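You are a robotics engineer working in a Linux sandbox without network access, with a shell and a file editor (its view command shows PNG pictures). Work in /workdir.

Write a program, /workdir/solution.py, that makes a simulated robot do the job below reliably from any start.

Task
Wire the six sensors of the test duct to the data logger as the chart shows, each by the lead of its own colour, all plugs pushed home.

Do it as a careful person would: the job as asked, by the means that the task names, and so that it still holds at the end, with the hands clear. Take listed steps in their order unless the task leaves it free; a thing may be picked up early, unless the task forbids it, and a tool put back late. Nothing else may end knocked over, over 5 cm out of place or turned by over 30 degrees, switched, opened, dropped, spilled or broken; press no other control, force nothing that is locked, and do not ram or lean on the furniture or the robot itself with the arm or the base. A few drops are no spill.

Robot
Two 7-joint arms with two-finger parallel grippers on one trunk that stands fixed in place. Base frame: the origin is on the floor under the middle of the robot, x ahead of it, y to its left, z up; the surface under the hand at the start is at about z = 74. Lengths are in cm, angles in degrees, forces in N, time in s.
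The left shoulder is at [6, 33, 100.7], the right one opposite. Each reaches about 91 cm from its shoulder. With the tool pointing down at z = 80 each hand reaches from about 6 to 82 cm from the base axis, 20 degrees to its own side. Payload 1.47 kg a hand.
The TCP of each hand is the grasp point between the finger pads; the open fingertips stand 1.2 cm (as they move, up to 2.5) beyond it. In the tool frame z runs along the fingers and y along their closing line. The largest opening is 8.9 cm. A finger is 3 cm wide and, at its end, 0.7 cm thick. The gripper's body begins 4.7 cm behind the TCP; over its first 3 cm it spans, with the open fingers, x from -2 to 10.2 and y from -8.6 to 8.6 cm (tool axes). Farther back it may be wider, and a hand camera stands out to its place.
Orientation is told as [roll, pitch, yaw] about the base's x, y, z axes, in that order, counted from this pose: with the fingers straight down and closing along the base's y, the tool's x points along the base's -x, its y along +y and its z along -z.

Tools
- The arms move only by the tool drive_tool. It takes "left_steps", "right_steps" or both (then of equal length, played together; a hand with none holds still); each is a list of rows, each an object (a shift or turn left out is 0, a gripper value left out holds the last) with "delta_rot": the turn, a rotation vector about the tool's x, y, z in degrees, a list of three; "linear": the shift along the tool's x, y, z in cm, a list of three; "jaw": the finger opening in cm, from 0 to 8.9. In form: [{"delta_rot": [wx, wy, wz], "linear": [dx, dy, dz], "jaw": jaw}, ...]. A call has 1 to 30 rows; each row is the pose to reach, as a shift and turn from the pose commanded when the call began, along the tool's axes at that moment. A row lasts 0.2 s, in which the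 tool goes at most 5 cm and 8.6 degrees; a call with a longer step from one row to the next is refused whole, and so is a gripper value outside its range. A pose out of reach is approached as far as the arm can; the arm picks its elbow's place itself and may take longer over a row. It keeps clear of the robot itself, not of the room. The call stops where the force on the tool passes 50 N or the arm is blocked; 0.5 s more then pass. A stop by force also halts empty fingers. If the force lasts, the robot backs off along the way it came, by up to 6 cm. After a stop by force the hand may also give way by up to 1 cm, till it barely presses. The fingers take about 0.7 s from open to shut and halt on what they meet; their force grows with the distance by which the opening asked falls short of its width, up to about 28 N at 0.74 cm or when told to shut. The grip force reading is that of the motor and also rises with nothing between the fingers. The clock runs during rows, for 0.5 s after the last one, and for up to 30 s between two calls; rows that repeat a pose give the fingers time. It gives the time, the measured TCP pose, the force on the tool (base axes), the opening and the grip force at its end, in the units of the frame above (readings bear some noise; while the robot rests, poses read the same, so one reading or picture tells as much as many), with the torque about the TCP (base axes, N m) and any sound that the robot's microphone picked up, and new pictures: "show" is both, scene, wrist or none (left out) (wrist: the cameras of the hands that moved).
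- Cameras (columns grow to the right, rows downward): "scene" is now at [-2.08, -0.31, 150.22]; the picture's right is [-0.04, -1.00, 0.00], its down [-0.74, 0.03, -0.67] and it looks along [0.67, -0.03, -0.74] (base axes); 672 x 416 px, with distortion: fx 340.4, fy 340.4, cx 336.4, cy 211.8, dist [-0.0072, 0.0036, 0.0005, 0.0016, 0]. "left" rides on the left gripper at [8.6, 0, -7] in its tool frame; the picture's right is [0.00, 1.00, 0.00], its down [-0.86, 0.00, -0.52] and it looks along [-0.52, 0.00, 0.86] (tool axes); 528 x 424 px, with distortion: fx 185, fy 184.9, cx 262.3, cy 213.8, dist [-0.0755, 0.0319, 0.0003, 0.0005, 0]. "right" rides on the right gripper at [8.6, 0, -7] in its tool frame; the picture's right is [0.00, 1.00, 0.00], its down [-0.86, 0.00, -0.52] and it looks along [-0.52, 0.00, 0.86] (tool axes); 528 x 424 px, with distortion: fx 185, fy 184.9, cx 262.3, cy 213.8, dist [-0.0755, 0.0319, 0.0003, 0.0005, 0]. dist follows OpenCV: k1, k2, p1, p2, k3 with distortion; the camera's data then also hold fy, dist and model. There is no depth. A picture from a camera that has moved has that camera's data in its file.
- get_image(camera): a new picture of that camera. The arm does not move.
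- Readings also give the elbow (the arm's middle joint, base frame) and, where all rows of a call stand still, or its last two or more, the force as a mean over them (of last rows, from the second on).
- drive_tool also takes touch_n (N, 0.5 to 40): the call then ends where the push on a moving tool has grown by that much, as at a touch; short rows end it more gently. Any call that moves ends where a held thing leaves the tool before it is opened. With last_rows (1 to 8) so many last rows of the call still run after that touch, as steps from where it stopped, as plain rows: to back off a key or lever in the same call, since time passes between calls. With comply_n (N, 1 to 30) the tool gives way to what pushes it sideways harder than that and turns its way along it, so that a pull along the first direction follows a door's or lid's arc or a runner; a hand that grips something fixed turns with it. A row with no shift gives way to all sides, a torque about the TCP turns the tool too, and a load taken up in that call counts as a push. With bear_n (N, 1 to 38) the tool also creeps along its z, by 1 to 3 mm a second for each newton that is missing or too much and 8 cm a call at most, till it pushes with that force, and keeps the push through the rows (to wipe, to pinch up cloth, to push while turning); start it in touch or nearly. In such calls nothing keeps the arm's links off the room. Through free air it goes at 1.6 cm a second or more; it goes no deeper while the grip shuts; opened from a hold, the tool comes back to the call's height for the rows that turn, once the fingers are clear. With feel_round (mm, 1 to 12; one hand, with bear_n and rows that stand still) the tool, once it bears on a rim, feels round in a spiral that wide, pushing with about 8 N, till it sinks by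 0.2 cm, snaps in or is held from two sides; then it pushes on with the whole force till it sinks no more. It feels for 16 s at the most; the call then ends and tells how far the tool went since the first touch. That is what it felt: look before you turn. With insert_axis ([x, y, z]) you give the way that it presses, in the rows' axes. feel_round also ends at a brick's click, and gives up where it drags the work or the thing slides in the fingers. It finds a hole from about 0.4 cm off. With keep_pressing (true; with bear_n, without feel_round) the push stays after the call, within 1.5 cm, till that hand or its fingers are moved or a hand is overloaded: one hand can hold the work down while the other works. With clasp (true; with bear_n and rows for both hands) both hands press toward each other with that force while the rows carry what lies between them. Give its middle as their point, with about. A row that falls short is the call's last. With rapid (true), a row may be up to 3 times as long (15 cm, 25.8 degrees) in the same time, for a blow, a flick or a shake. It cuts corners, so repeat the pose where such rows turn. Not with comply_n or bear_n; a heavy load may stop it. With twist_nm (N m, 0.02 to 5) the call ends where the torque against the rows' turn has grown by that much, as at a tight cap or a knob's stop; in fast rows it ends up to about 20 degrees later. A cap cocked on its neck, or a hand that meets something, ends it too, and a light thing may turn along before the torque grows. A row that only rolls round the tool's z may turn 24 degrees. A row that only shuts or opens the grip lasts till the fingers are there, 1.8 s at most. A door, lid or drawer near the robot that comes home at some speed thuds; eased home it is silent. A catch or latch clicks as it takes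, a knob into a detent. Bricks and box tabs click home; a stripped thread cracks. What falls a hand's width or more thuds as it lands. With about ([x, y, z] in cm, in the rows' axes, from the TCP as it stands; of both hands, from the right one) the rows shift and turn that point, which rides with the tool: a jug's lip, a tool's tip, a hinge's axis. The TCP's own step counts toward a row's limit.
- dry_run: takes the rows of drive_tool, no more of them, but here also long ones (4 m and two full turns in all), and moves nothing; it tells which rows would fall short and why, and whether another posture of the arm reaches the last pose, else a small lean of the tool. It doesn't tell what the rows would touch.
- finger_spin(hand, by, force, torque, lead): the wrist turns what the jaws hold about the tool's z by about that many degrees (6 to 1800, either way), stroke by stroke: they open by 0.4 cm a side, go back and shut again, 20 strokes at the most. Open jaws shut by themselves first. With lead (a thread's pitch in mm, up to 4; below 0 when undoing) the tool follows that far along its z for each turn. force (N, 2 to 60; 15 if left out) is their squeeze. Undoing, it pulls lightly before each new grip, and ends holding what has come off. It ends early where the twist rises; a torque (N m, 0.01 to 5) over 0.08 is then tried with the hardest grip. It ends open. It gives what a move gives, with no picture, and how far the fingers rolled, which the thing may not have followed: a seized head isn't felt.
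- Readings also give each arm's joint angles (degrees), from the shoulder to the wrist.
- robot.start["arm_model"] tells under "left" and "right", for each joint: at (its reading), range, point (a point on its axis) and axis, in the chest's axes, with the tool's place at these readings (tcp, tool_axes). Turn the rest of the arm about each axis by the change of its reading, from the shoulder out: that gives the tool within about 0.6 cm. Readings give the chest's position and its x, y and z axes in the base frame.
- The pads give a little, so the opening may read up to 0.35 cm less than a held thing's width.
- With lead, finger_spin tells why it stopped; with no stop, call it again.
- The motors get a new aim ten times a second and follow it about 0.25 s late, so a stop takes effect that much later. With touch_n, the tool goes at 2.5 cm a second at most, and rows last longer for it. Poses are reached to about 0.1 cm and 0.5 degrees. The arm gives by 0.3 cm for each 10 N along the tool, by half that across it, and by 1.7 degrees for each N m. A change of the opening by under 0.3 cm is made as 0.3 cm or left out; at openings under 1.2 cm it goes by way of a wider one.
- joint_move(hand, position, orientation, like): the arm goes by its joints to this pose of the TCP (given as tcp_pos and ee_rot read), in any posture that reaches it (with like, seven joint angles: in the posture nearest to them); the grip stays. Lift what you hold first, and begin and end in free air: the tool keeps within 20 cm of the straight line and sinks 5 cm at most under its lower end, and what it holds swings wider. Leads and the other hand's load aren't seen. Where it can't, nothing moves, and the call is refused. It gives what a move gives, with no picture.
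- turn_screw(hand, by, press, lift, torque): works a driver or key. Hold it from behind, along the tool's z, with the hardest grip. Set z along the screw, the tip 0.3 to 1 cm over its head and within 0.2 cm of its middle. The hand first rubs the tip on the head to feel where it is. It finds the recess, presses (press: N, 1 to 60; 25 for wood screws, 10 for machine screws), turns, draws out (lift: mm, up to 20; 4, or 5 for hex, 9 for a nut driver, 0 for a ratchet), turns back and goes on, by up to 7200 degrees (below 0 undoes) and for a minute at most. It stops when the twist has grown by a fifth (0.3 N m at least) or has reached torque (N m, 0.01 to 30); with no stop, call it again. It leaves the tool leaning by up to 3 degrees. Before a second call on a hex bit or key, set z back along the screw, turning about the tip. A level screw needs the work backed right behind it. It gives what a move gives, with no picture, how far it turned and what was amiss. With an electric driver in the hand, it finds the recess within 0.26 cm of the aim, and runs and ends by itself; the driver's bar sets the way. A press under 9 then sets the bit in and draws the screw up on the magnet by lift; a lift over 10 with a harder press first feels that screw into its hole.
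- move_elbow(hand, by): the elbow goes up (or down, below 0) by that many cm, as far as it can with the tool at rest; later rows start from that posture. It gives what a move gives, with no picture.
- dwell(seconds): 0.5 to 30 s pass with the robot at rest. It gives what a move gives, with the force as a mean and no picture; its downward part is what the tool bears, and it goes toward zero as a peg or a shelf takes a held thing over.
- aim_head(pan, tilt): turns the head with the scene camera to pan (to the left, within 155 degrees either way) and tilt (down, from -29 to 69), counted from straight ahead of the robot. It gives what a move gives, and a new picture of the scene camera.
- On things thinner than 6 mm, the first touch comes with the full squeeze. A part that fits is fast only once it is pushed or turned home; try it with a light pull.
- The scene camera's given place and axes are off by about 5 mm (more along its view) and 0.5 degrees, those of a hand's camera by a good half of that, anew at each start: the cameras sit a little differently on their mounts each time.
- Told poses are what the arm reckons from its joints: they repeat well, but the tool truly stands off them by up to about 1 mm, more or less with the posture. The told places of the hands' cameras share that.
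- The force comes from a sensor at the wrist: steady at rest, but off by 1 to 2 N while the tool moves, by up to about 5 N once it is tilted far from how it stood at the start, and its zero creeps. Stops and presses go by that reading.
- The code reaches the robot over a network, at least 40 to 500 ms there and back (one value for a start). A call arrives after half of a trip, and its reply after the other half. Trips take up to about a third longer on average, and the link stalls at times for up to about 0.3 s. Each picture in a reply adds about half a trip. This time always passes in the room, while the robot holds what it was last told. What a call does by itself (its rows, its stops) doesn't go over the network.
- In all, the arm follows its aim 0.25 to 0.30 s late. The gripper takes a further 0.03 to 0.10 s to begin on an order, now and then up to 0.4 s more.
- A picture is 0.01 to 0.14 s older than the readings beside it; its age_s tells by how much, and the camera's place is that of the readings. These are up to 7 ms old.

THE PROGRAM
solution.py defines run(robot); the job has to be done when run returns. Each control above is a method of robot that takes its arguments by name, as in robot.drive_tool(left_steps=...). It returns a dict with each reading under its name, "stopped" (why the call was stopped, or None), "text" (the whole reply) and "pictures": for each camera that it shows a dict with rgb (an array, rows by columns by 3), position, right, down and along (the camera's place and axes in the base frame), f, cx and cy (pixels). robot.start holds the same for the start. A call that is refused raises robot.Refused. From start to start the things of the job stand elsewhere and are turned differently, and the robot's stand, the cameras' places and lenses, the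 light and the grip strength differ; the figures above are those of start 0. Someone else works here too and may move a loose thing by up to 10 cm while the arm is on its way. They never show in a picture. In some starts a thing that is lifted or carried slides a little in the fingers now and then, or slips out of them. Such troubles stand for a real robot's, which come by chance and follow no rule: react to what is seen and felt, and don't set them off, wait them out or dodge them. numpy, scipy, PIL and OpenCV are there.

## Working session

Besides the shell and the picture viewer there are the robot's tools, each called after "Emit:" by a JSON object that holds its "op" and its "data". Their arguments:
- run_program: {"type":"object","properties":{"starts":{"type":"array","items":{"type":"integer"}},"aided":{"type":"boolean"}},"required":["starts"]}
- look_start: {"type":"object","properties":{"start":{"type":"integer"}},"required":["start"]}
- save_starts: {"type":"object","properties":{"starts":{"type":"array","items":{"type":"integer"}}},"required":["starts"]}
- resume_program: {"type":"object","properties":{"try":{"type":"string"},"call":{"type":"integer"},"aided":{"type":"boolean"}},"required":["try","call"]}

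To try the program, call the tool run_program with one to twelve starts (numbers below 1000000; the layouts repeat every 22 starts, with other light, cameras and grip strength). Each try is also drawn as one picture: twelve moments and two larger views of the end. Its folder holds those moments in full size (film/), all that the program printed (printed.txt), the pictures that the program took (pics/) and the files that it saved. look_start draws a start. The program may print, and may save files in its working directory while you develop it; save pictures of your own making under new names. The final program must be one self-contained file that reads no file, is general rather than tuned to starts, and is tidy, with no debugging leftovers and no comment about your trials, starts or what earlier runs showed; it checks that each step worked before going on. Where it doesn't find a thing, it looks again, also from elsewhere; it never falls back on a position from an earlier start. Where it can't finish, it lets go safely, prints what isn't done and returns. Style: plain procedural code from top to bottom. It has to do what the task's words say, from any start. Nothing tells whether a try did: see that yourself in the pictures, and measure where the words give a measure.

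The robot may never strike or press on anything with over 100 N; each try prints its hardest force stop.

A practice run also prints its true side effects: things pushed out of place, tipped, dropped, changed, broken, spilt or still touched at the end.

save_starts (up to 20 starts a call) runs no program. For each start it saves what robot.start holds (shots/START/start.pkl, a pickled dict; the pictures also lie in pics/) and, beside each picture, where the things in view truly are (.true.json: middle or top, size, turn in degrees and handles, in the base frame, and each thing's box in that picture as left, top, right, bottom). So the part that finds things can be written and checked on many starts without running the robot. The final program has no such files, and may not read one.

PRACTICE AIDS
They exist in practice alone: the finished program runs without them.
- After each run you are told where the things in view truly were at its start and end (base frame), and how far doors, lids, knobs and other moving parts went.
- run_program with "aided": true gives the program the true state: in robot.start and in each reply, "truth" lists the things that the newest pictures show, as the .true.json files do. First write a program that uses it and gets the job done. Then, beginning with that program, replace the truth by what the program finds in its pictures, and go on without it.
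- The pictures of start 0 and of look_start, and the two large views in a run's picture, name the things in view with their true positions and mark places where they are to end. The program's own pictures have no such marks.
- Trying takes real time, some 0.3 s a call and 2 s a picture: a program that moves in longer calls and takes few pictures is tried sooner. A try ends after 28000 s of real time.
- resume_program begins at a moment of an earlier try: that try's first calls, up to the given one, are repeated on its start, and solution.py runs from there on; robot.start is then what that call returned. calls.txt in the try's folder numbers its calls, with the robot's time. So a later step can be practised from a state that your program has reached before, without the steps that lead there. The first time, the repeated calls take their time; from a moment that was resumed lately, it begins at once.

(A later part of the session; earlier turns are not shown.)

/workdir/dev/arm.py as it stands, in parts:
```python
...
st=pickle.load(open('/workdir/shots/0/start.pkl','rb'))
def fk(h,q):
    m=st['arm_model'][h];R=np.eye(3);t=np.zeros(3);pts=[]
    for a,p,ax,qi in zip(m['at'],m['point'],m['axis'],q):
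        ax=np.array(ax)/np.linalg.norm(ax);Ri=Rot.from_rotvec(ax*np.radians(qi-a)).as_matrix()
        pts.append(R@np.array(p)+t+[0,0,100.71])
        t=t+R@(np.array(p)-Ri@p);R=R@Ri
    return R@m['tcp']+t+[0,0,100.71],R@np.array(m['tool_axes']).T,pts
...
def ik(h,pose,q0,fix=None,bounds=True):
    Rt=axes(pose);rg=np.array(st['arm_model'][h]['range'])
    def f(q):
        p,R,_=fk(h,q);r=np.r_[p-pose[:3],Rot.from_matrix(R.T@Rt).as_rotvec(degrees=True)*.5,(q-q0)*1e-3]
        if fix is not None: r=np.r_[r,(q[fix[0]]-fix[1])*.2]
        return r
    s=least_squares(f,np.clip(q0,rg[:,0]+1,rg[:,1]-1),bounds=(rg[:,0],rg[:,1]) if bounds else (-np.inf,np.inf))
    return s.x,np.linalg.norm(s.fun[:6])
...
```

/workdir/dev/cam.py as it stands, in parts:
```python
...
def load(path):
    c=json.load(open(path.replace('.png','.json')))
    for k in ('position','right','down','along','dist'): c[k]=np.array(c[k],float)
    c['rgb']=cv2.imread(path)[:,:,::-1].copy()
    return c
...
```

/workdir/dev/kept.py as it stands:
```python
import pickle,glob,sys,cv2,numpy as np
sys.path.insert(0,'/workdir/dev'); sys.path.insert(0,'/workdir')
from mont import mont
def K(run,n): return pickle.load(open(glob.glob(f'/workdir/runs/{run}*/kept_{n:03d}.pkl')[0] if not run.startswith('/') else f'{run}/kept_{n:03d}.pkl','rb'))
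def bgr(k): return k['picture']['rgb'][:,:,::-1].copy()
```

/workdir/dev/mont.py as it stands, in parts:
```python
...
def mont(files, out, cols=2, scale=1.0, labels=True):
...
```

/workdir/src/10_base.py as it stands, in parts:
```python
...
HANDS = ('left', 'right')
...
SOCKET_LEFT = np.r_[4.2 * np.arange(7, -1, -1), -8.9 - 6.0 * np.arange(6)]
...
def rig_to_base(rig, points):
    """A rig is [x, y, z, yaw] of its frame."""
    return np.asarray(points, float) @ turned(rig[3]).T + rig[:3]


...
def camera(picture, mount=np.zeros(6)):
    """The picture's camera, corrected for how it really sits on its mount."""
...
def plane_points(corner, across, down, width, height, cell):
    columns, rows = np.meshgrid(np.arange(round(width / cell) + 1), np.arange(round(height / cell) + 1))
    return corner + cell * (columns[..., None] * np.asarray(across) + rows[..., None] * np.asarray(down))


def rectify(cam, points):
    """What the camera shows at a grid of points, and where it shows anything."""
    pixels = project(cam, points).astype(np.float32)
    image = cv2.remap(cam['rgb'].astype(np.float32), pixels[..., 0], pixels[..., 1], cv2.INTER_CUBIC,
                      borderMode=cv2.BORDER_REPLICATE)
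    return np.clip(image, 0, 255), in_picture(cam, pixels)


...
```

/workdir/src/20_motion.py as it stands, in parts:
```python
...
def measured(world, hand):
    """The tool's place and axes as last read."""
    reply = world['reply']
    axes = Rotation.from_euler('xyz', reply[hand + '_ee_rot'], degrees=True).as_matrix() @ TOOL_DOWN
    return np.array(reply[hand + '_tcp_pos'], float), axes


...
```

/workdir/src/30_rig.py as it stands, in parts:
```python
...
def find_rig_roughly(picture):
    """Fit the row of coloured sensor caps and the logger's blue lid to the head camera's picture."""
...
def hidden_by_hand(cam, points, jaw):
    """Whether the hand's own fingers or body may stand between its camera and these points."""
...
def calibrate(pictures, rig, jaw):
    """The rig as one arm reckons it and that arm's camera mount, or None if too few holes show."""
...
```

View /tmp/v.png

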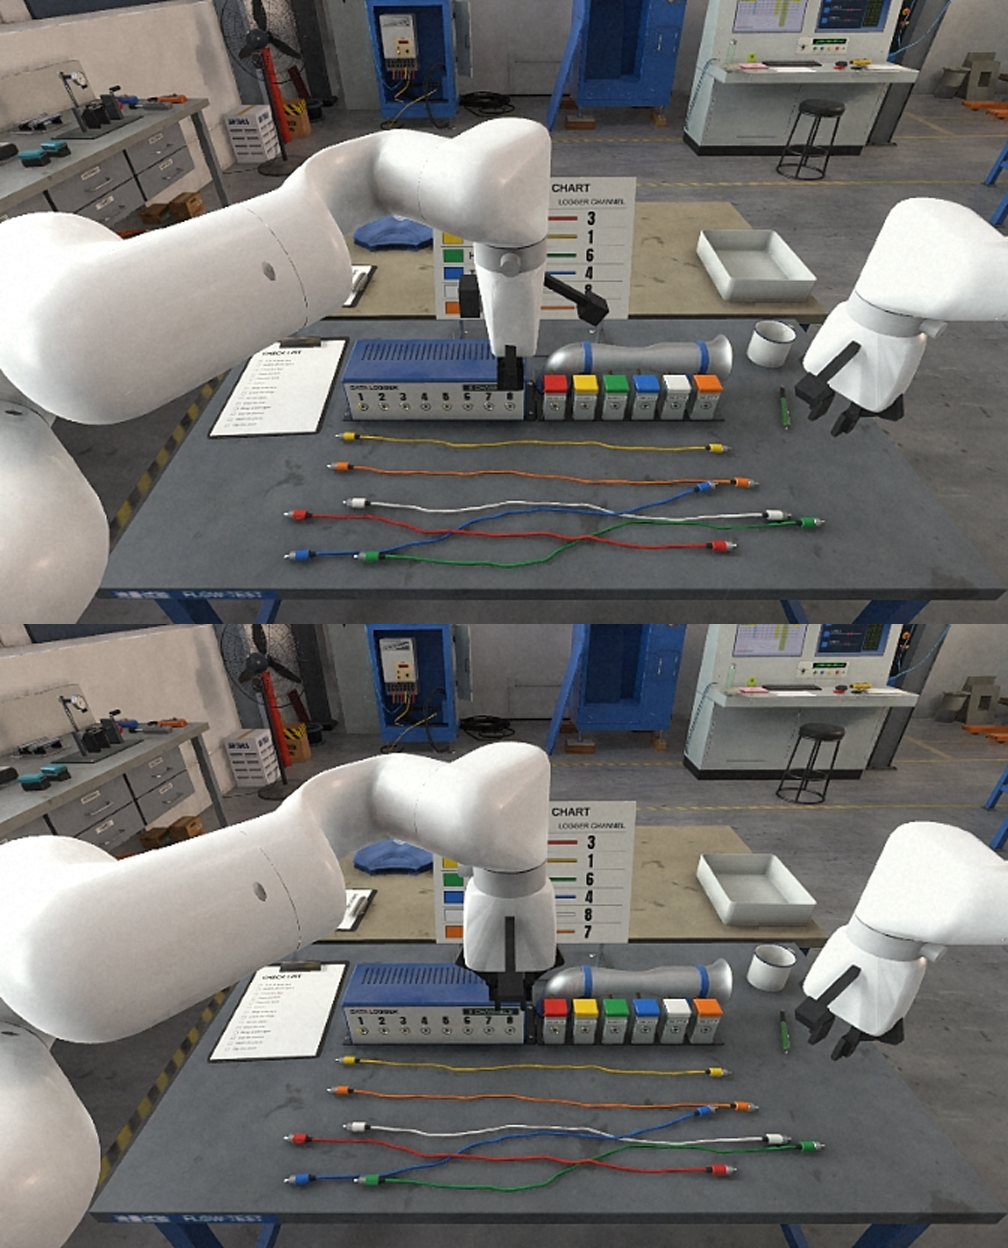

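```bash
cd /workdir; cat dev/mont.py; cat > /tmp/a.py <<'E'
import sys; sys.path.insert(0,'/workdir/dev')
from kept import *
ims=[bgr(K('006_start%d'%s,12)) for s in (4,11,14,17)]
cv2.imwrite('/tmp/v.png',np.vstack([np.hstack(ims[:2]),np.hstack(ims[2:])]))
E
python3 /tmp/a.py; nproc; python3 - <<'E'
import json,glob
for s in range(22):
    t=json.load(open(glob.glob(f'/workdir/shots/{s}/pics/*scene.true.json')[0]))
    if s==0: print([ (x.get('name')) for x in (t if isinstance(t,list) else t['things'])]); print((t if isinstance(t,list) else t['things'])[1])
E
```

```text
import cv2, numpy as np, sys
def mont(files, out, cols=2, scale=1.0, labels=True):
    ims=[]
    for f in files:
        im=cv2.imread(f) if isinstance(f,str) else f
        if scale!=1: im=cv2.resize(im,None,fx=scale,fy=scale,interpolation=cv2.INTER_CUBIC if scale>1 else cv2.INTER_AREA)
        if labels and isinstance(f,str): cv2.putText(im,'/'.join(f.split('/')[-3:]),(4,14),cv2.FONT_HERSHEY_SIMPLEX,0.45,(0,255,255),1)
        ims.append(im)
    h=max(i.shape[0] for i in ims); w=max(i.shape[1] for i in ims)
    rows=(len(ims)+cols-1)//cols
    M=np.zeros((rows*h,cols*w,3),np.uint8)
    for k,i in enumerate(ims):
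        M[(k//cols)*h:(k//cols)*h+i.shape[0],(k%cols)*w:(k%cols)*w+i.shape[1]]=i
    cv2.imwrite(out,M)
if __name__=='__main__':
    mont(sys.argv[4:],sys.argv[1],int(sys.argv[2]),float(sys.argv[3]))
2
['red lead', 'red plug', 'red plug', 'yellow lead', 'yellow plug', 'yellow plug', 'green lead', 'green plug', 'green plug', 'blue lead', 'blue plug', 'blue plug', 'white lead', 'white plug', 'white plug', 'orange lead']
{'name': 'red plug', 'centre': [49.2, 36.8, 74.7], 'size': [1.5, 1.5, 4.0], 'yaw': -4.0, 'tilt': 90, 'foot_top_z': [73.7, 75.7], 'box': [186, 256, 205, 262]}
```

View /tmp/v.png

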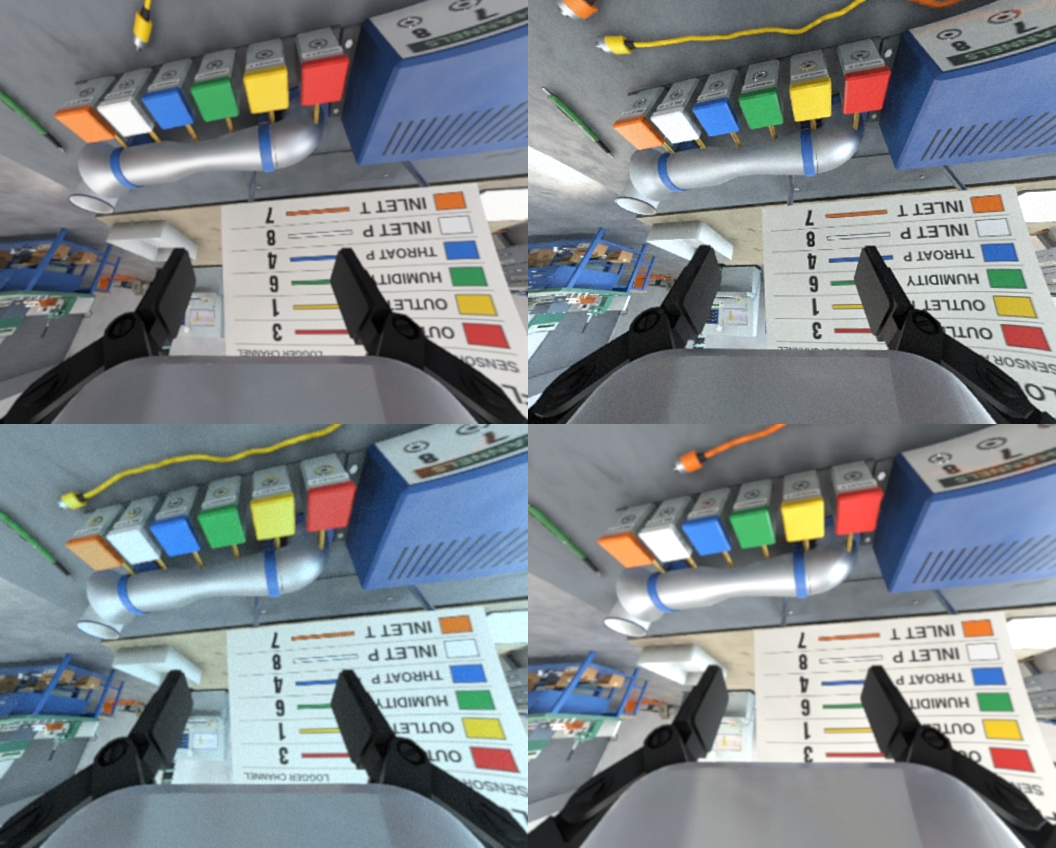

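```bash
cd /workdir; cat > dev/lib.py <<'E'
import sys,glob,pickle
sys.path.insert(0,'/workdir/dev')
from kept import *
src=''.join(open(p).read() for p in sorted(glob.glob('/workdir/src/[1-8]*.py')))
def keep(*a): pass
def trace(*a): pass
exec(compile(src,'src','exec'))
def show(ims,cols=2,scale=1.0,out='/tmp/v.png'):
    mont([np.clip(i,0,255).astype(np.uint8)[:,:,::-1].copy() if i.ndim==3 else cv2.cvtColor(np.clip(i,0,255).astype(np.uint8),cv2.COLOR_GRAY2BGR) for i in ims],out,cols,scale)
E
cat > /tmp/a.py <<'E'
import sys; sys.path.insert(0,'/workdir/dev')
from lib import *
ims=[];cals={}
for s in (4,11,14,17):
    r='006_start%d'%s
    rig0=find_rig_roughly(K(r,0)['picture'])
    cal={h:calibrate([K(r,n)['picture'] for n in range(3+i,11,2)],rig0,0.5) for i,h in enumerate(HANDS)}
    cals[s]=cal
    rig,mount=cal['right']
    cam=camera(K(r,12)['picture'],mount)
    up=np.array([np.sin(np.radians(19.6)),0,np.cos(np.radians(19.6))])
    pts=rig_to_base(rig,plane_points(np.array([19.6,20,15.4])+26*up,[0,-1,0],-up,46,32,0.1))
    im,seen=rectify(cam,pts); ims.append(im)
pickle.dump(cals,open('/workdir/dev/cals006.pkl','wb'))
show(ims,2,1.2)
E
python3 /tmp/a.py
```

```text
rough [70.35  6.3  74.    0.5 ] 0.86
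calibrated [ 7.049e+01  5.050e+00  7.396e+01 -5.000e-02] [ 0.06  0.4   0.19 -0.01  0.15  0.17] [9, 5, 7, 4] 0.46
calibrated [70.44  4.81 74.15  0.  ] [-0.02 -0.   -0.14 -0.32  0.11 -0.06] [8, 3, 6, 4] 0.47
rough [ 64.15 -15.3   74.    -0.5 ] 0.78
calibrated [ 65.4  -15.21  73.95  -0.43] [-0.2   0.01 -0.34  0.02 -0.12  0.13] [9, 5, 7, 5] 0.52
calibrated [ 6.547e+01 -1.510e+01  7.386e+01  6.000e-02] [ 0.27 -0.   -0.04 -0.28 -0.12 -0.36] [7, 4, 7, 4] 0.45
rough [ 69.75 -14.3   74.    -0.5 ] 0.75
calibrated [ 70.36 -15.47  74.1   -0.29] [-0.14 -0.03 -0.36  0.57  0.35  0.37] [9, 5, 7, 4] 0.87
calibrated [ 70.58 -15.22  73.9   -0.41] [ 0.04 -0.17  0.41 -0.67  0.16  0.35] [8, 3, 6, 4] 1.28
rough [59.35 -9.1  74.    1.5 ] 0.85
calibrated [ 60.48 -10.06  73.92  -0.24] [ 0.06  0.09  0.57  0.23 -0.01  0.05] [9, 5, 7, 4] 0.58
calibrated [ 60.42 -10.02  74.05   0.3 ] [-0.19  0.35 -0.26 -0.01 -0.2  -0.28] [7, 3, 7, 4] 0.46
```

View /tmp/v.png

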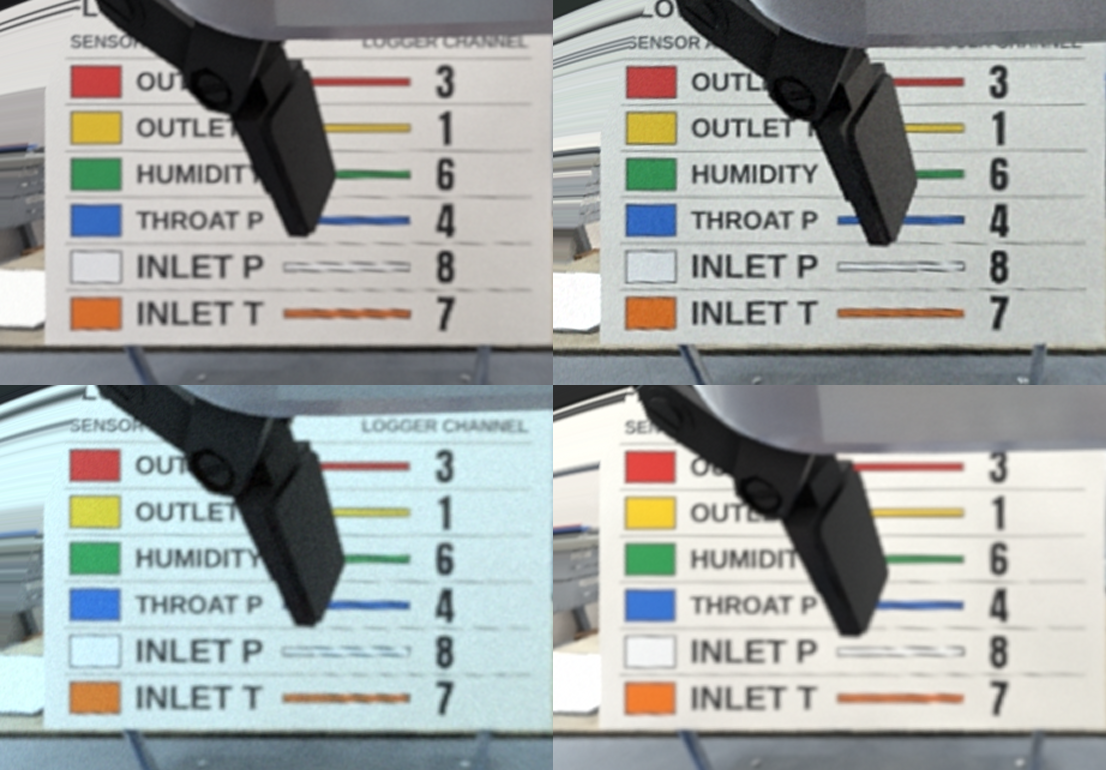

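```bash
cd /workdir; cat > /tmp/a.py <<'E'
import sys; sys.path.insert(0,'/workdir/dev')
from lib import *
cals=pickle.load(open('/workdir/dev/cals006.pkl','rb'))
ims=[]
for s in (11,17):
    r='006_start%d'%s
    rig,mount=cals[s]['left']
    for n in (3,5,7,9):
        cam=camera(K(r,n)['picture'],mount)
        pts=rig_to_base(rig,plane_points(np.array([0,33,10.5]),[0,-1,0],[0,0,-1],37,7.5,0.05))
        im,seen=rectify(cam,pts); ims.append(im)
show(ims,2,0.9)
E
python3 /tmp/a.py
```

```text
(no output)
```

View /tmp/v.png

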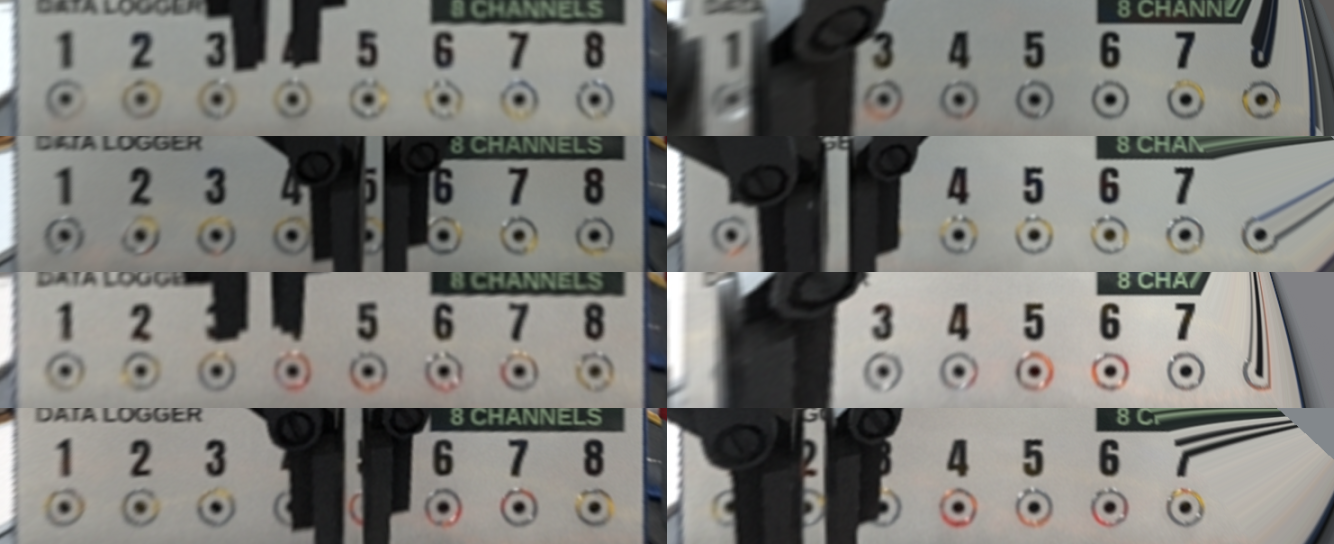

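```bash
cd /workdir; cat > /tmp/a.py <<'E'
import sys; sys.path.insert(0,'/workdir/dev')
from lib import *
cals=pickle.load(open('/workdir/dev/cals006.pkl','rb'))
G={d:[] for d in range(8)}
for s in (4,11,17):
    r='006_start%d'%s
    rig,mount=cals[s]['left']
    for n in (3,5,7,9):
        cam=camera(K(r,n)['picture'],mount)
        for d in range(8):
            pts=rig_to_base(rig,plane_points(np.array([0,SOCKET_LEFT[d]+0.9,9.0]),[0,-1,0],[0,0,-1],1.8,2.6,0.02))
            im,seen=rectify(cam,pts)
            if seen.all() and not hidden_by_hand(cam,pts,0.5).any():
                g=im.mean(-1); g=1-g/np.percentile(g,85); G[d].append(g)
out=[]
for d in range(8):
    g=np.median(G[d],0); g/=np.percentile(g,97); out.append(g)
    m=g>0.5; ys,xs=np.nonzero(m); print(d+1,len(G[d]),xs.min(),xs.max(),ys.min(),ys.max())
rows=['']*12
for g in out:
    c=cv2.resize(g[14:114,16:74],(7,12),interpolation=cv2.INTER_AREA)
    for i in range(12): rows[i]+=''.join('.+#'[int(np.digitize(v,[0.35,0.62]))] for v in c[i])+' '
print('\n'.join(rows))
E
python3 /tmp/a.py
```

```text
1 6 26 61 11 113
2 6 19 71 13 113
3 2 17 69 12 112
4 6 15 71 12 112
5 8 16 69 12 112
6 10 18 71 12 111
7 10 18 69 12 113
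8 6 18 69 12 113
..+##+. .+###+. .+###+. ..####. +#####. .#####. ######+ .####+. 
.+###+. +#####+ +#####+ .+####. +#####. +#####+ +#####+ +#####+ 
.+###+. +##+##+ +##+##+ .+####. +#+.... +##.##+ ...+##+ ###+##+ 
..+##+. +##+### .+..##+ .#####. +####+. +##.... ...###. ###+##+ 
..+##+. .+..##+ ...###. .#####. +#####. ###++.. ...##+. +#####. 
..+##+. ...+##. ...###. +##+##. +#++##+ ######. ..+##.. .#####. 
..+##+. ...##+. ...+##+ +#++##. ....##+ ######+ ..###.. +##+##+ 
..+##+. ..###.. ++..##+ ##++##. ++..##+ ###.### .+##+.. ##+.##+ 
..+##+. .+##... ##+.##+ ######+ ##+.##+ ###.##+ .+##... ###.##+ 
..+##+. .###++. +##+##+ ######+ ###+##+ +##+##+ .###... +#####+ 
..+##+. +#####+ +#####. ...+##. +#####. .#####. .###... +#####. 
..+##+. +#####+ .+###+. ...+#+. .+##+.. .+##++. .##+... .+###+. 
```

```bash
cd /workdir; cat > /tmp/a.py <<'E'
import sys; sys.path.insert(0,'/workdir/dev')
from lib import *
import json
ims=[]
for s in (4,11,14,17):
    r='006_start%d'%s
    ims.append(K(r,0)['picture']['rgb'])
show(ims,2,1.0)
E
python3 /tmp/a.py
```

```text
(no output)
```

View /tmp/v.png

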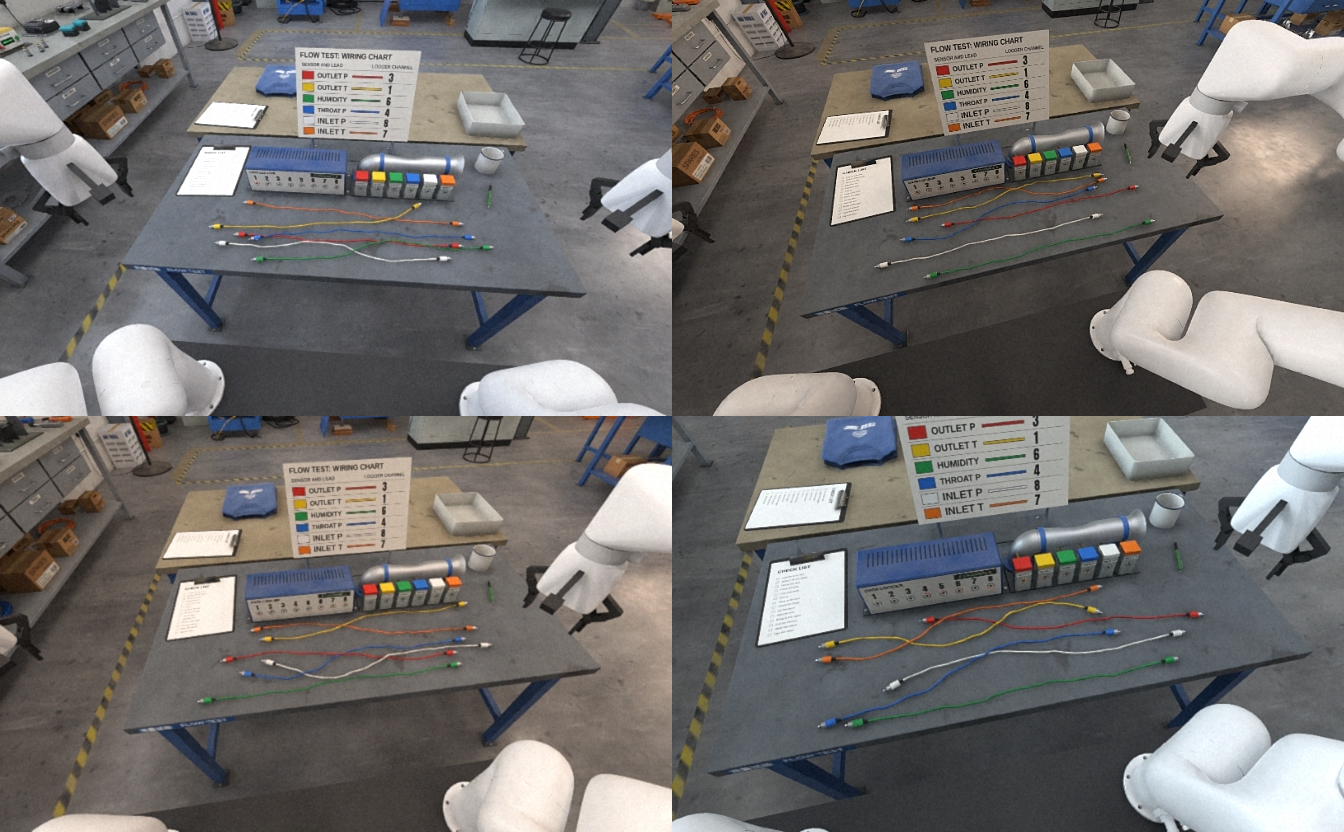

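```bash
cd /workdir; python3 - <<'E'
import json,glob,numpy as np
for s in range(22):
    P={}
    for f in glob.glob(f'/workdir/shots/{s}/pics/*.true.json'):
        t=json.load(open(f)); t=t if isinstance(t,list) else t['things']
        for x in t:
            if 'plug' in x['name']: P.setdefault(x['name'].split()[0],set()).add(tuple(x['centre']))
    print(s,' '.join('%s %s'%(c[0],'%.0f'%np.linalg.norm(np.subtract(*list(p))) if len(p)==2 else '?%d'%len(p)) for c,p in P.items()), 'z',sorted({q[2] for p in P.values() for q in p}))
E
```

```text
0 r 71 y 73 g 74 b 71 w 73 z [74.7]
1 r 72 y 72 g 75 b 72 w 73 z [74.7]
2 r 72 y 72 g 75 b 71 w 72 z [74.7]
3 r 71 y 73 g 74 b 71 w 72 z [74.7]
4 r 72 y 72 g 74 b 71 w 72 z [74.7]
5 r 71 y 73 g 75 b 71 w 73 z [74.7, 74.8]
6 r 71 y 73 g 75 b 71 w 72 z [74.7]
7 r 71 y 73 g 75 b 72 w 73 z [74.7]
8 r 71 y 70 g 75 b 72 w 73 z [74.7]
9 r 72 y 73 g 75 b 71 w 73 z [74.7]
10 r 69 y 73 g 75 b 71 w 73 z [74.7]
11 r 72 y 72 g 75 b 70 w 73 z [74.7]
12 r 71 y 73 g 71 b 71 w 72 z [74.7]
13 r 71 y 73 g 75 b 71 w 73 z [74.7]
14 r 71 y 72 g 75 b 70 w 70 z [74.7]
15 r 71 y 71 g 75 b 72 w 73 z [74.7]
16 r 71 y 71 g 75 b 71 w 73 z [74.7]
17 r 71 y 69 g 75 b 70 w 72 z [74.7]
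18 r 71 y 72 g 75 b 70 w 73 z [74.7]
19 r 71 y 73 g 74 b 72 w 72 z [74.5, 74.7]
20 r 72 y 73 g 75 b 72 w 72 z [74.7]
21 r 71 y 73 g 74 b 72 w 73 z [74.7]
```

```bash
cd /workdir; cat dev/arm.py; python3 - <<'E'
import pickle,numpy as np
s=pickle.load(open('/workdir/shots/0/start.pkl','rb'))
m=s['arm_model']['left']
print(m.keys() if isinstance(m,dict) else type(m))
for j in m['joints']: print({k:(np.round(v,2).tolist()) for k,v in j.items()})
print(m['tcp'],m['tool_axes'])
print([k for k in s])
E
grep -n "^left 0\|^right 0" runs/006_start14/printed.txt | cut -c1-600
```

```text
import pickle, numpy as np
from scipy.spatial.transform import Rotation as Rot
from scipy.optimize import least_squares
st=pickle.load(open('/workdir/shots/0/start.pkl','rb'))
def fk(h,q):
    m=st['arm_model'][h];R=np.eye(3);t=np.zeros(3);pts=[]
    for a,p,ax,qi in zip(m['at'],m['point'],m['axis'],q):
        ax=np.array(ax)/np.linalg.norm(ax);Ri=Rot.from_rotvec(ax*np.radians(qi-a)).as_matrix()
        pts.append(R@np.array(p)+t+[0,0,100.71])
        t=t+R@(np.array(p)-Ri@p);R=R@Ri
    return R@m['tcp']+t+[0,0,100.71],R@np.array(m['tool_axes']).T,pts
def axes(pose): return Rot.from_euler('ZXY', pose[3:6], degrees=True).as_matrix() @ np.diag([-1.,1,-1])
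def ik(h,pose,q0,fix=None,bounds=True):
    Rt=axes(pose);rg=np.array(st['arm_model'][h]['range'])
    def f(q):
        p,R,_=fk(h,q);r=np.r_[p-pose[:3],Rot.from_matrix(R.T@Rt).as_rotvec(degrees=True)*.5,(q-q0)*1e-3]
        if fix is not None: r=np.r_[r,(q[fix[0]]-fix[1])*.2]
        return r
    s=least_squares(f,np.clip(q0,rg[:,0]+1,rg[:,1]-1),bounds=(rg[:,0],rg[:,1]) if bounds else (-np.inf,np.inf))
    return s.x,np.linalg.norm(s.fun[:6])
if __name__=='__main__':
    for y in (-10,-25,-35,-45,-55):
      for x in (58,68,72):
        out=[]
        for j3 in (0,-30,-60,-90):
            q,e=ik('right',np.array([x,y,81,0,0,-5.]),np.array([20,30,-20,100,6,47,-170.]),(2,j3),False)
            out.append('j7 %6.1f e%.1f elb z%3.0f'%(q[6],e,fk('right',q)[2][3][2]))
        print(x,y,' | '.join(out))
dict_keys(['at', 'range', 'point', 'axis', 'slides', 'tcp', 'tool_axes'])
31:right 0 {'stopped': None, 'text': 'every row is in reach', 'every row is in reach': '', 'truth': [{'name': 'red lead', 'centre': [52.7, -10.8, 74.4], 'corners': [[55.9, 21.8, 74.7], [55.9, 21.8, 74.7], [48.5, -43.3, 74.7], [48.5, -43.3, 74.7]], 'top_z': 74.7}, {'name': 'red plug', 'centre': [55.6, 24.6, 74.7], 'size': [1.5, 1.5, 4.0], 'yaw': -173.0, 'tilt': 90, 'foot_top_z': [73.7, 75.7]}, {'name': 'red plug', 'centre': [48.5, -46.1, 74.7], 'size': [1.5, 1.5, 4.0], 'yaw': 0.0, 'tilt': 90, 'foot_top_z': [73.7, 75.7]}, {'name': 'yellow lead', 'centre': [66.2, -23.1, 74.4], 'corners': [[69.1, 
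32:left 0 {'stopped': None, 'text': 'every row is in reach', 'every row is in reach': '', 'truth': [{'name': 'red lead', 'centre': [52.7, -10.8, 74.4], 'corners': [[55.9, 21.8, 74.7], [55.9, 21.8, 74.7], [48.5, -43.3, 74.7], [48.5, -43.3, 74.7]], 'top_z': 74.7}, {'name': 'red plug', 'centre': [55.6, 24.6, 74.7], 'size': [1.5, 1.5, 4.0], 'yaw': -173.0, 'tilt': 90, 'foot_top_z': [73.7, 75.7]}, {'name': 'red plug', 'centre': [48.5, -46.1, 74.7], 'size': [1.5, 1.5, 4.0], 'yaw': 0.0, 'tilt': 90, 'foot_top_z': [73.7, 75.7]}, {'name': 'yellow lead', 'centre': [66.2, -23.1, 74.4], 'corners': [[69.1, -Traceback (most recent call last):
  File "<stdin>", line 5, in <module>
KeyError: 'joints'
```

```bash
cd /workdir; python3 - <<'E'
import pickle,numpy as np,sys
sys.path.insert(0,'dev')
from arm import *
m=st['arm_model']['left']
print(np.round(m['range']).tolist()); 
p,R,pts=fk('left',np.array(m['at'])); print(np.round(pts,2).tolist(),p.round(2))
p,R,pts=fk('left',np.zeros(7)); print(np.round(pts,2).tolist(),p.round(2),R.round(2))
q0=np.array([10, 43, 10, 90, -18, 39, -140.])
for y in (5,0,-5,-10.8,-15):
  for lean,pitch in ((0,-5),(-15,-5),(-25,-5),(0,-15),(-20,-15)):
    pose=np.array([67.8,y,81,0,lean,pitch]);q,e=ik('left',pose,q0)
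    w=fk('left',q)[2][5]
    print(y,lean,pitch,q.round().astype(int),round(e,2),'wrist dist %.1f'%np.linalg.norm(w-[6,33,100.7]))
E
```

```text
[[-175.0, 175.0], [-116.0, 118.0], [-175.0, 175.0], [-3.0, 181.0], [-175.0, 175.0], [-95.0, 178.0], [-175.0, 175.0]]
[[6.0, 33.0, 100.71], [6.0, 33.0, 100.71], [-0.73, 46.03, 126.08], [3.09, 43.34, 128.47], [29.91, 21.5, 134.6], [29.91, 21.5, 134.6], [35.56, 16.43, 124.9]] [ 35.54  16.43 109.92]
[[6.0, 33.0, 100.71], [6.0, 33.0, 100.71], [5.99, 33.0, 130.01], [11.24, 33.0, 130.01], [3.49, 33.0, 164.27], [3.49, 33.0, 164.27], [-4.11, 33.0, 173.97]] [ -4.11  33.   188.95] [[-1.  0.  0.]
 [-0. -1.  0.]
 [ 0.  0.  1.]]
5 0 -5 [  15   49   15   74  -16   55 -147] 0.0 wrist dist 58.6
5 -15 -5 [   3   47   25   84   -8   43 -155] 0.0 wrist dist 56.1
5 -25 -5 [  -7   48   33   88   -3   37 -162] 0.0 wrist dist 54.8
5 0 -15 [  17   42   11   87  -22   39 -140] 0.0 wrist dist 55.0
5 -20 -15 [  -2   43   28   97  -10   23 -153] 0.0 wrist dist 51.8
0 0 -5 [  21   54   14   64  -16   59 -144] 0.0 wrist dist 60.8
0 -15 -5 [   9   50   23   77   -9   45 -151] 0.0 wrist dist 58.0
0 -25 -5 [   0   51   32   82   -4   38 -158] 0.0 wrist dist 56.4
0 0 -15 [  22   47   11   79  -22   43 -137] 0.0 wrist dist 57.3
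0 -20 -15 [   6   46   25   91  -12   25 -148] 0.0 wrist dist 53.8
-5 0 -5 [  27   63   13   48  -16   66 -142] 0.0 wrist dist 63.3
-5 -15 -5 [  15   55   22   67   -9   48 -147] 0.0 wrist dist 60.2
-5 -25 -5 [   7   55   30   75   -5   39 -153] 0.0 wrist dist 58.4
-5 0 -15 [  27   53   10   68  -22   48 -135] 0.0 wrist dist 60.0
-5 -20 -15 [  13   49   23   84  -12   27 -143] 0.0 wrist dist 56.0
-10.8 0 -5 [  37   76   -3   23    0   75 -144] 1.28 wrist dist 64.9
-10.8 -15 -5 [  23   64   20   50  -10   55 -144] 0.0 wrist dist 63.1
-10.8 -25 -5 [  15   61   28   62   -6   43 -149] 0.0 wrist dist 61.1
-10.8 0 -15 [  34   64    9   48  -20   57 -134] 0.0 wrist dist 63.3
-10.8 -20 -15 [  20   55   20   72  -13   32 -139] 0.0 wrist dist 59.0
-15 0 -5 [  39   77   -3   23    0   72 -141] 3.23 wrist dist 64.9
-15 -15 -5 [  33   78   10   23   -1   66 -145] 0.38 wrist dist 64.9
-15 -25 -5 [  22   68   26   49   -6   48 -146] 0.0 wrist dist 63.3
-15 0 -15 [  42   78   -9   23   -1   67 -139] 0.8 wrist dist 64.9
-15 -20 -15 [  26   61   19   61  -13   36 -136] 0.0 wrist dist 61.4
```

```bash
cd /workdir; cat > /tmp/a.py <<'E'
import sys; sys.path.insert(0,'/workdir/dev')
from lib import *
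cals=pickle.load(open('/workdir/dev/cals006.pkl','rb'))
ims=[]
for s in (4,11,14,17):
    r='006_start%d'%s
    ims+= [K(r,1)['picture']['rgb'],K(r,2)['picture']['rgb']]
show(ims,4,0.75)
E
python3 /tmp/a.py
```

```text
(no output)
```

View /tmp/v.png

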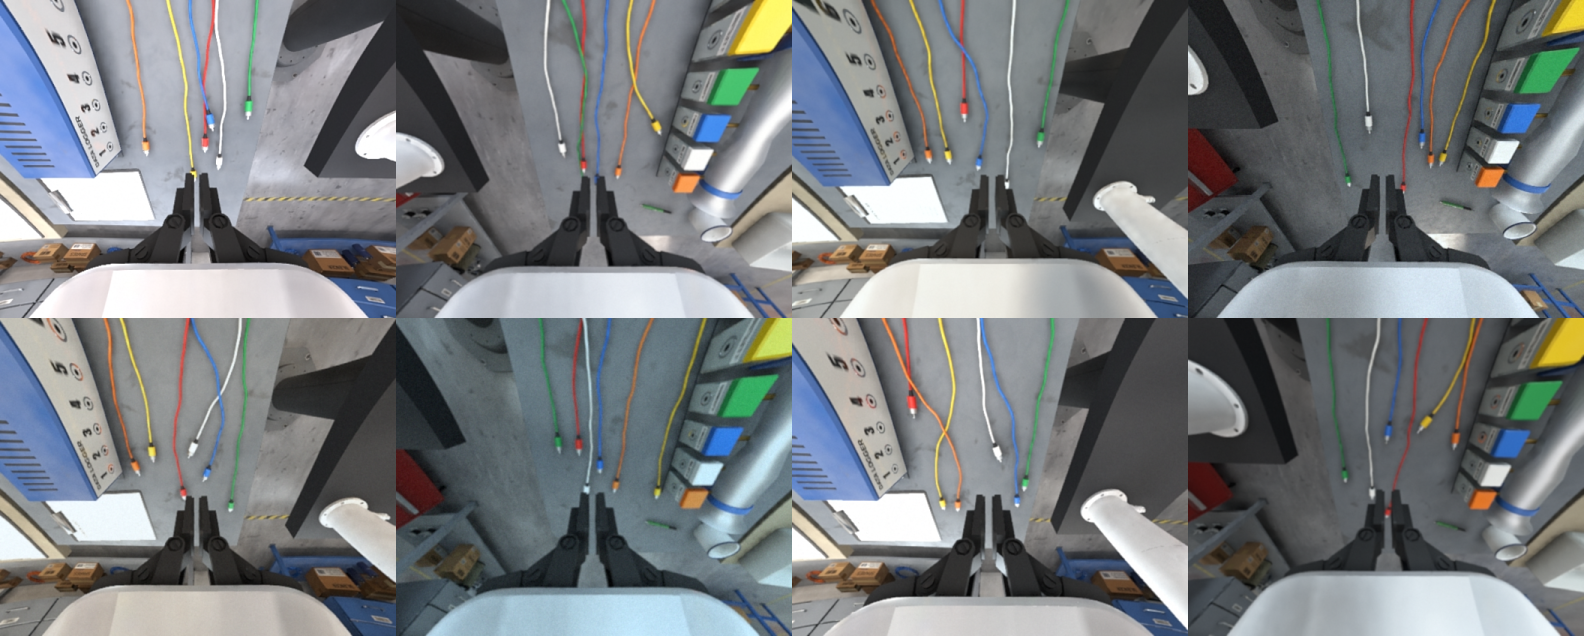

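```bash
cd /workdir; ls runs/004_start0/pics/*.png runs/005_start0/pics/*.png | tr '\n' ' '; python3 - <<'E'
import sys,glob; sys.path.insert(0,'/workdir/dev')
from mont import *
fs=sorted(glob.glob('/workdir/runs/004_start0/pics/*left.png'))[1:9]
mont([cv2.imread(f)[60:340,130:400] for f in fs],'/tmp/v.png',4,1.4)
print(fs)
E
```

```text
runs/004_start0/pics/000_left.png runs/004_start0/pics/000_right.png runs/004_start0/pics/000_scene.png runs/004_start0/pics/002_left.png runs/004_start0/pics/002_right.png runs/004_start0/pics/003_left.png runs/004_start0/pics/003_right.png runs/004_start0/pics/005_left.png runs/004_start0/pics/005_right.png runs/004_start0/pics/006_left.png runs/004_start0/pics/006_right.png runs/004_start0/pics/006_scene.png runs/004_start0/pics/007_left.png runs/004_start0/pics/007_right.png runs/004_start0/pics/007_scene.png runs/004_start0/pics/008_left.png runs/004_start0/pics/008_right.png runs/004_start0/pics/008_scene.png runs/004_start0/pics/033_left.png runs/004_start0/pics/034_right.png runs/004_start0/pics/036_left.png runs/004_start0/pics/036_right.png runs/004_start0/pics/037_left.png runs/004_start0/pics/037_right.png runs/004_start0/pics/037_scene.png runs/004_start0/pics/038_left.png runs/004_start0/pics/038_right.png runs/004_start0/pics/038_scene.png runs/005_start0/pics/000_left.png runs/005_start0/pics/000_right.png runs/005_start0/pics/000_scene.png runs/005_start0/pics/062_left.png runs/005_start0/pics/075_left.png runs/005_start0/pics/088_left.png ['/workdir/runs/004_start0/pics/002_left.png', '/workdir/runs/004_start0/pics/003_left.png', '/workdir/runs/004_start0/pics/005_left.png', '/workdir/runs/004_start0/pics/006_left.png', '/workdir/runs/004_start0/pics/007_left.png', '/workdir/runs/004_start0/pics/008_left.png', '/workdir/runs/004_start0/pics/033_left.png',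 '/workdir/runs/004_start0/pics/036_left.png']
```

View /tmp/v.png

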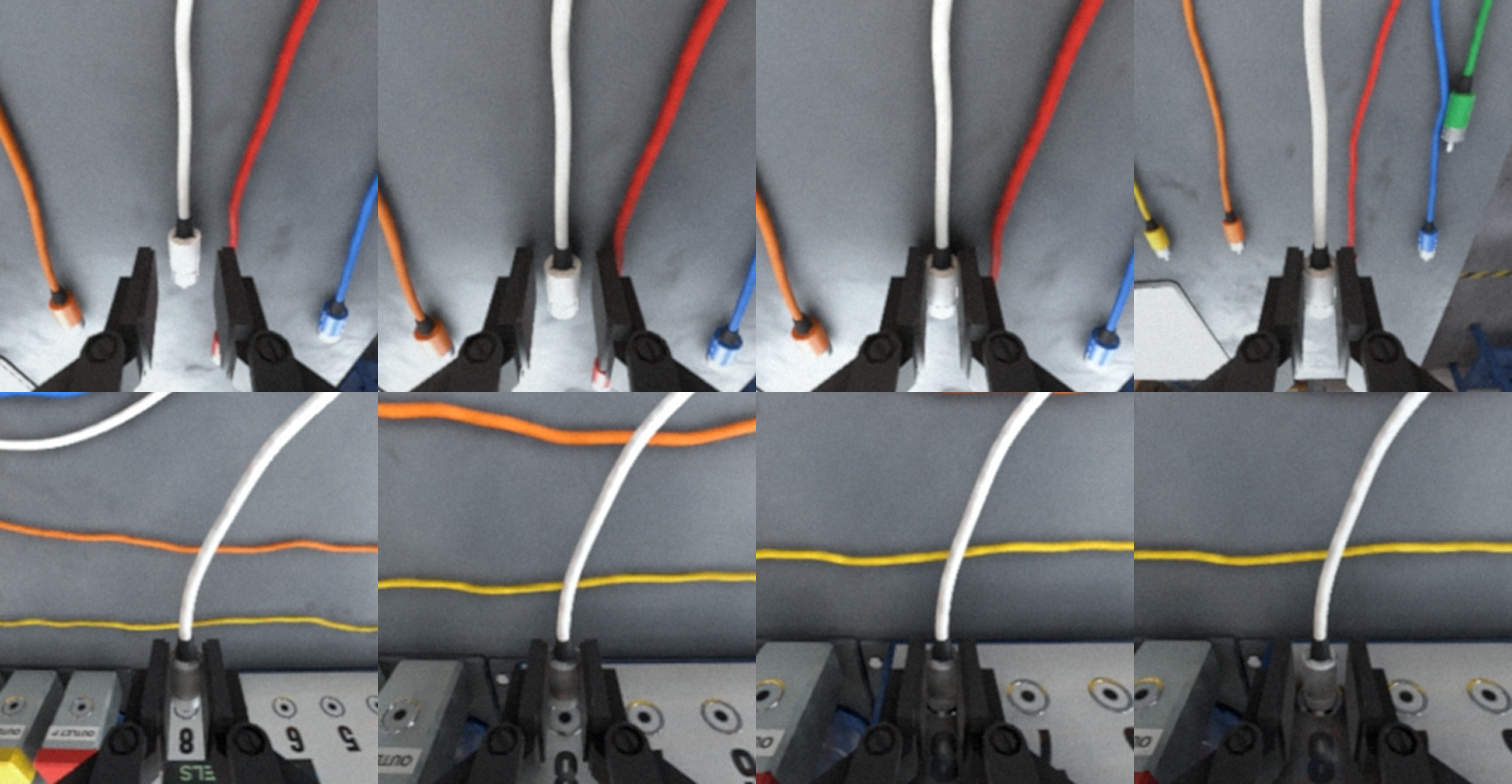

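```bash
cd /workdir; cat > /tmp/a.py <<'E'
import sys; sys.path.insert(0,'/workdir/dev')
from lib import *
np.set_printoptions(suppress=True,precision=2,linewidth=150)
cals=pickle.load(open('/workdir/dev/cals006.pkl','rb'))
LENS=np.array([8.6,0,-7]); AX=np.array([[0,1,0],[-0.856,0,-0.517],[-0.517,0,0.856]]).T
for s in (4,11,14,17):
  r='006_start%d'%s
  for i,h in enumerate(HANDS):
    rig,mount=cals[s][h]; out=[]
    for n in range(1+i,11,2):
        k=K(r,n); p,A=measured(k,h); cam=camera(k['picture'],mount)
        pts=p+plane_points(np.array([-1.5,-0.9,0.3]),[0,1,0],[0,0,1],1.8,1.6,0.03)@A.T
        im,_=rectify(cam,pts); g=im.mean(-1).mean(0)
        dark=max(np.percentile(g,25),1); w=np.clip(g-dark-0.4*(g.max()-dark),0,None)
        out.append(((w@np.linspace(-0.9,0.9,61))/w.sum(),g.max()/dark))
        if n==1: print('lens',A.T@(k['picture']['position']-p))
    out=np.array(out); print(s,h,'y',round(rig[1],2),'gap centre',out[:,0],'contrast',out[:,1])
E
python3 /tmp/a.py
```

```text
lens [ 8.61  0.05 -7.01]
4 left y 5.05 gap centre [0.12 0.13 0.09 0.11 0.08] contrast [4.07 5.99 4.5  6.35 5.74]
4 right y 4.81 gap centre [0.02 0.03 0.05 0.06 0.07] contrast [3.09 7.81 3.08 3.31 4.29]
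lens [ 8.69 -0.05 -6.99]
11 left y -15.21 gap centre [-0.03 -0.02 -0.05 -0.16 -0.04] contrast [3.1  6.59 3.65 6.12 5.17]
11 right y -15.1 gap centre [0.04 0.02 0.07 0.02 0.05] contrast [2.87 9.02 3.2  4.86 4.65]
lens [ 8.71  0.   -7.02]
14 left y -15.47 gap centre [-0.16 -0.21 -0.18 -0.1  -0.17] contrast [3.66 4.96 4.49 4.92 4.9 ]
14 right y -15.22 gap centre [-0.02 -0.05  0.08 -0.08 -0.07] contrast [3.15 8.37 2.82 3.72 2.2 ]
lens [ 8.59 -0.04 -7.02]
17 left y -10.06 gap centre [-0.02  0.09  0.02  0.14 -0.02] contrast [3.57 5.79 4.26 5.62 5.25]
17 right y -10.02 gap centre [0.05 0.06 0.03 0.06 0.29] contrast [ 2.86 10.62  3.58  3.53  3.67]
```

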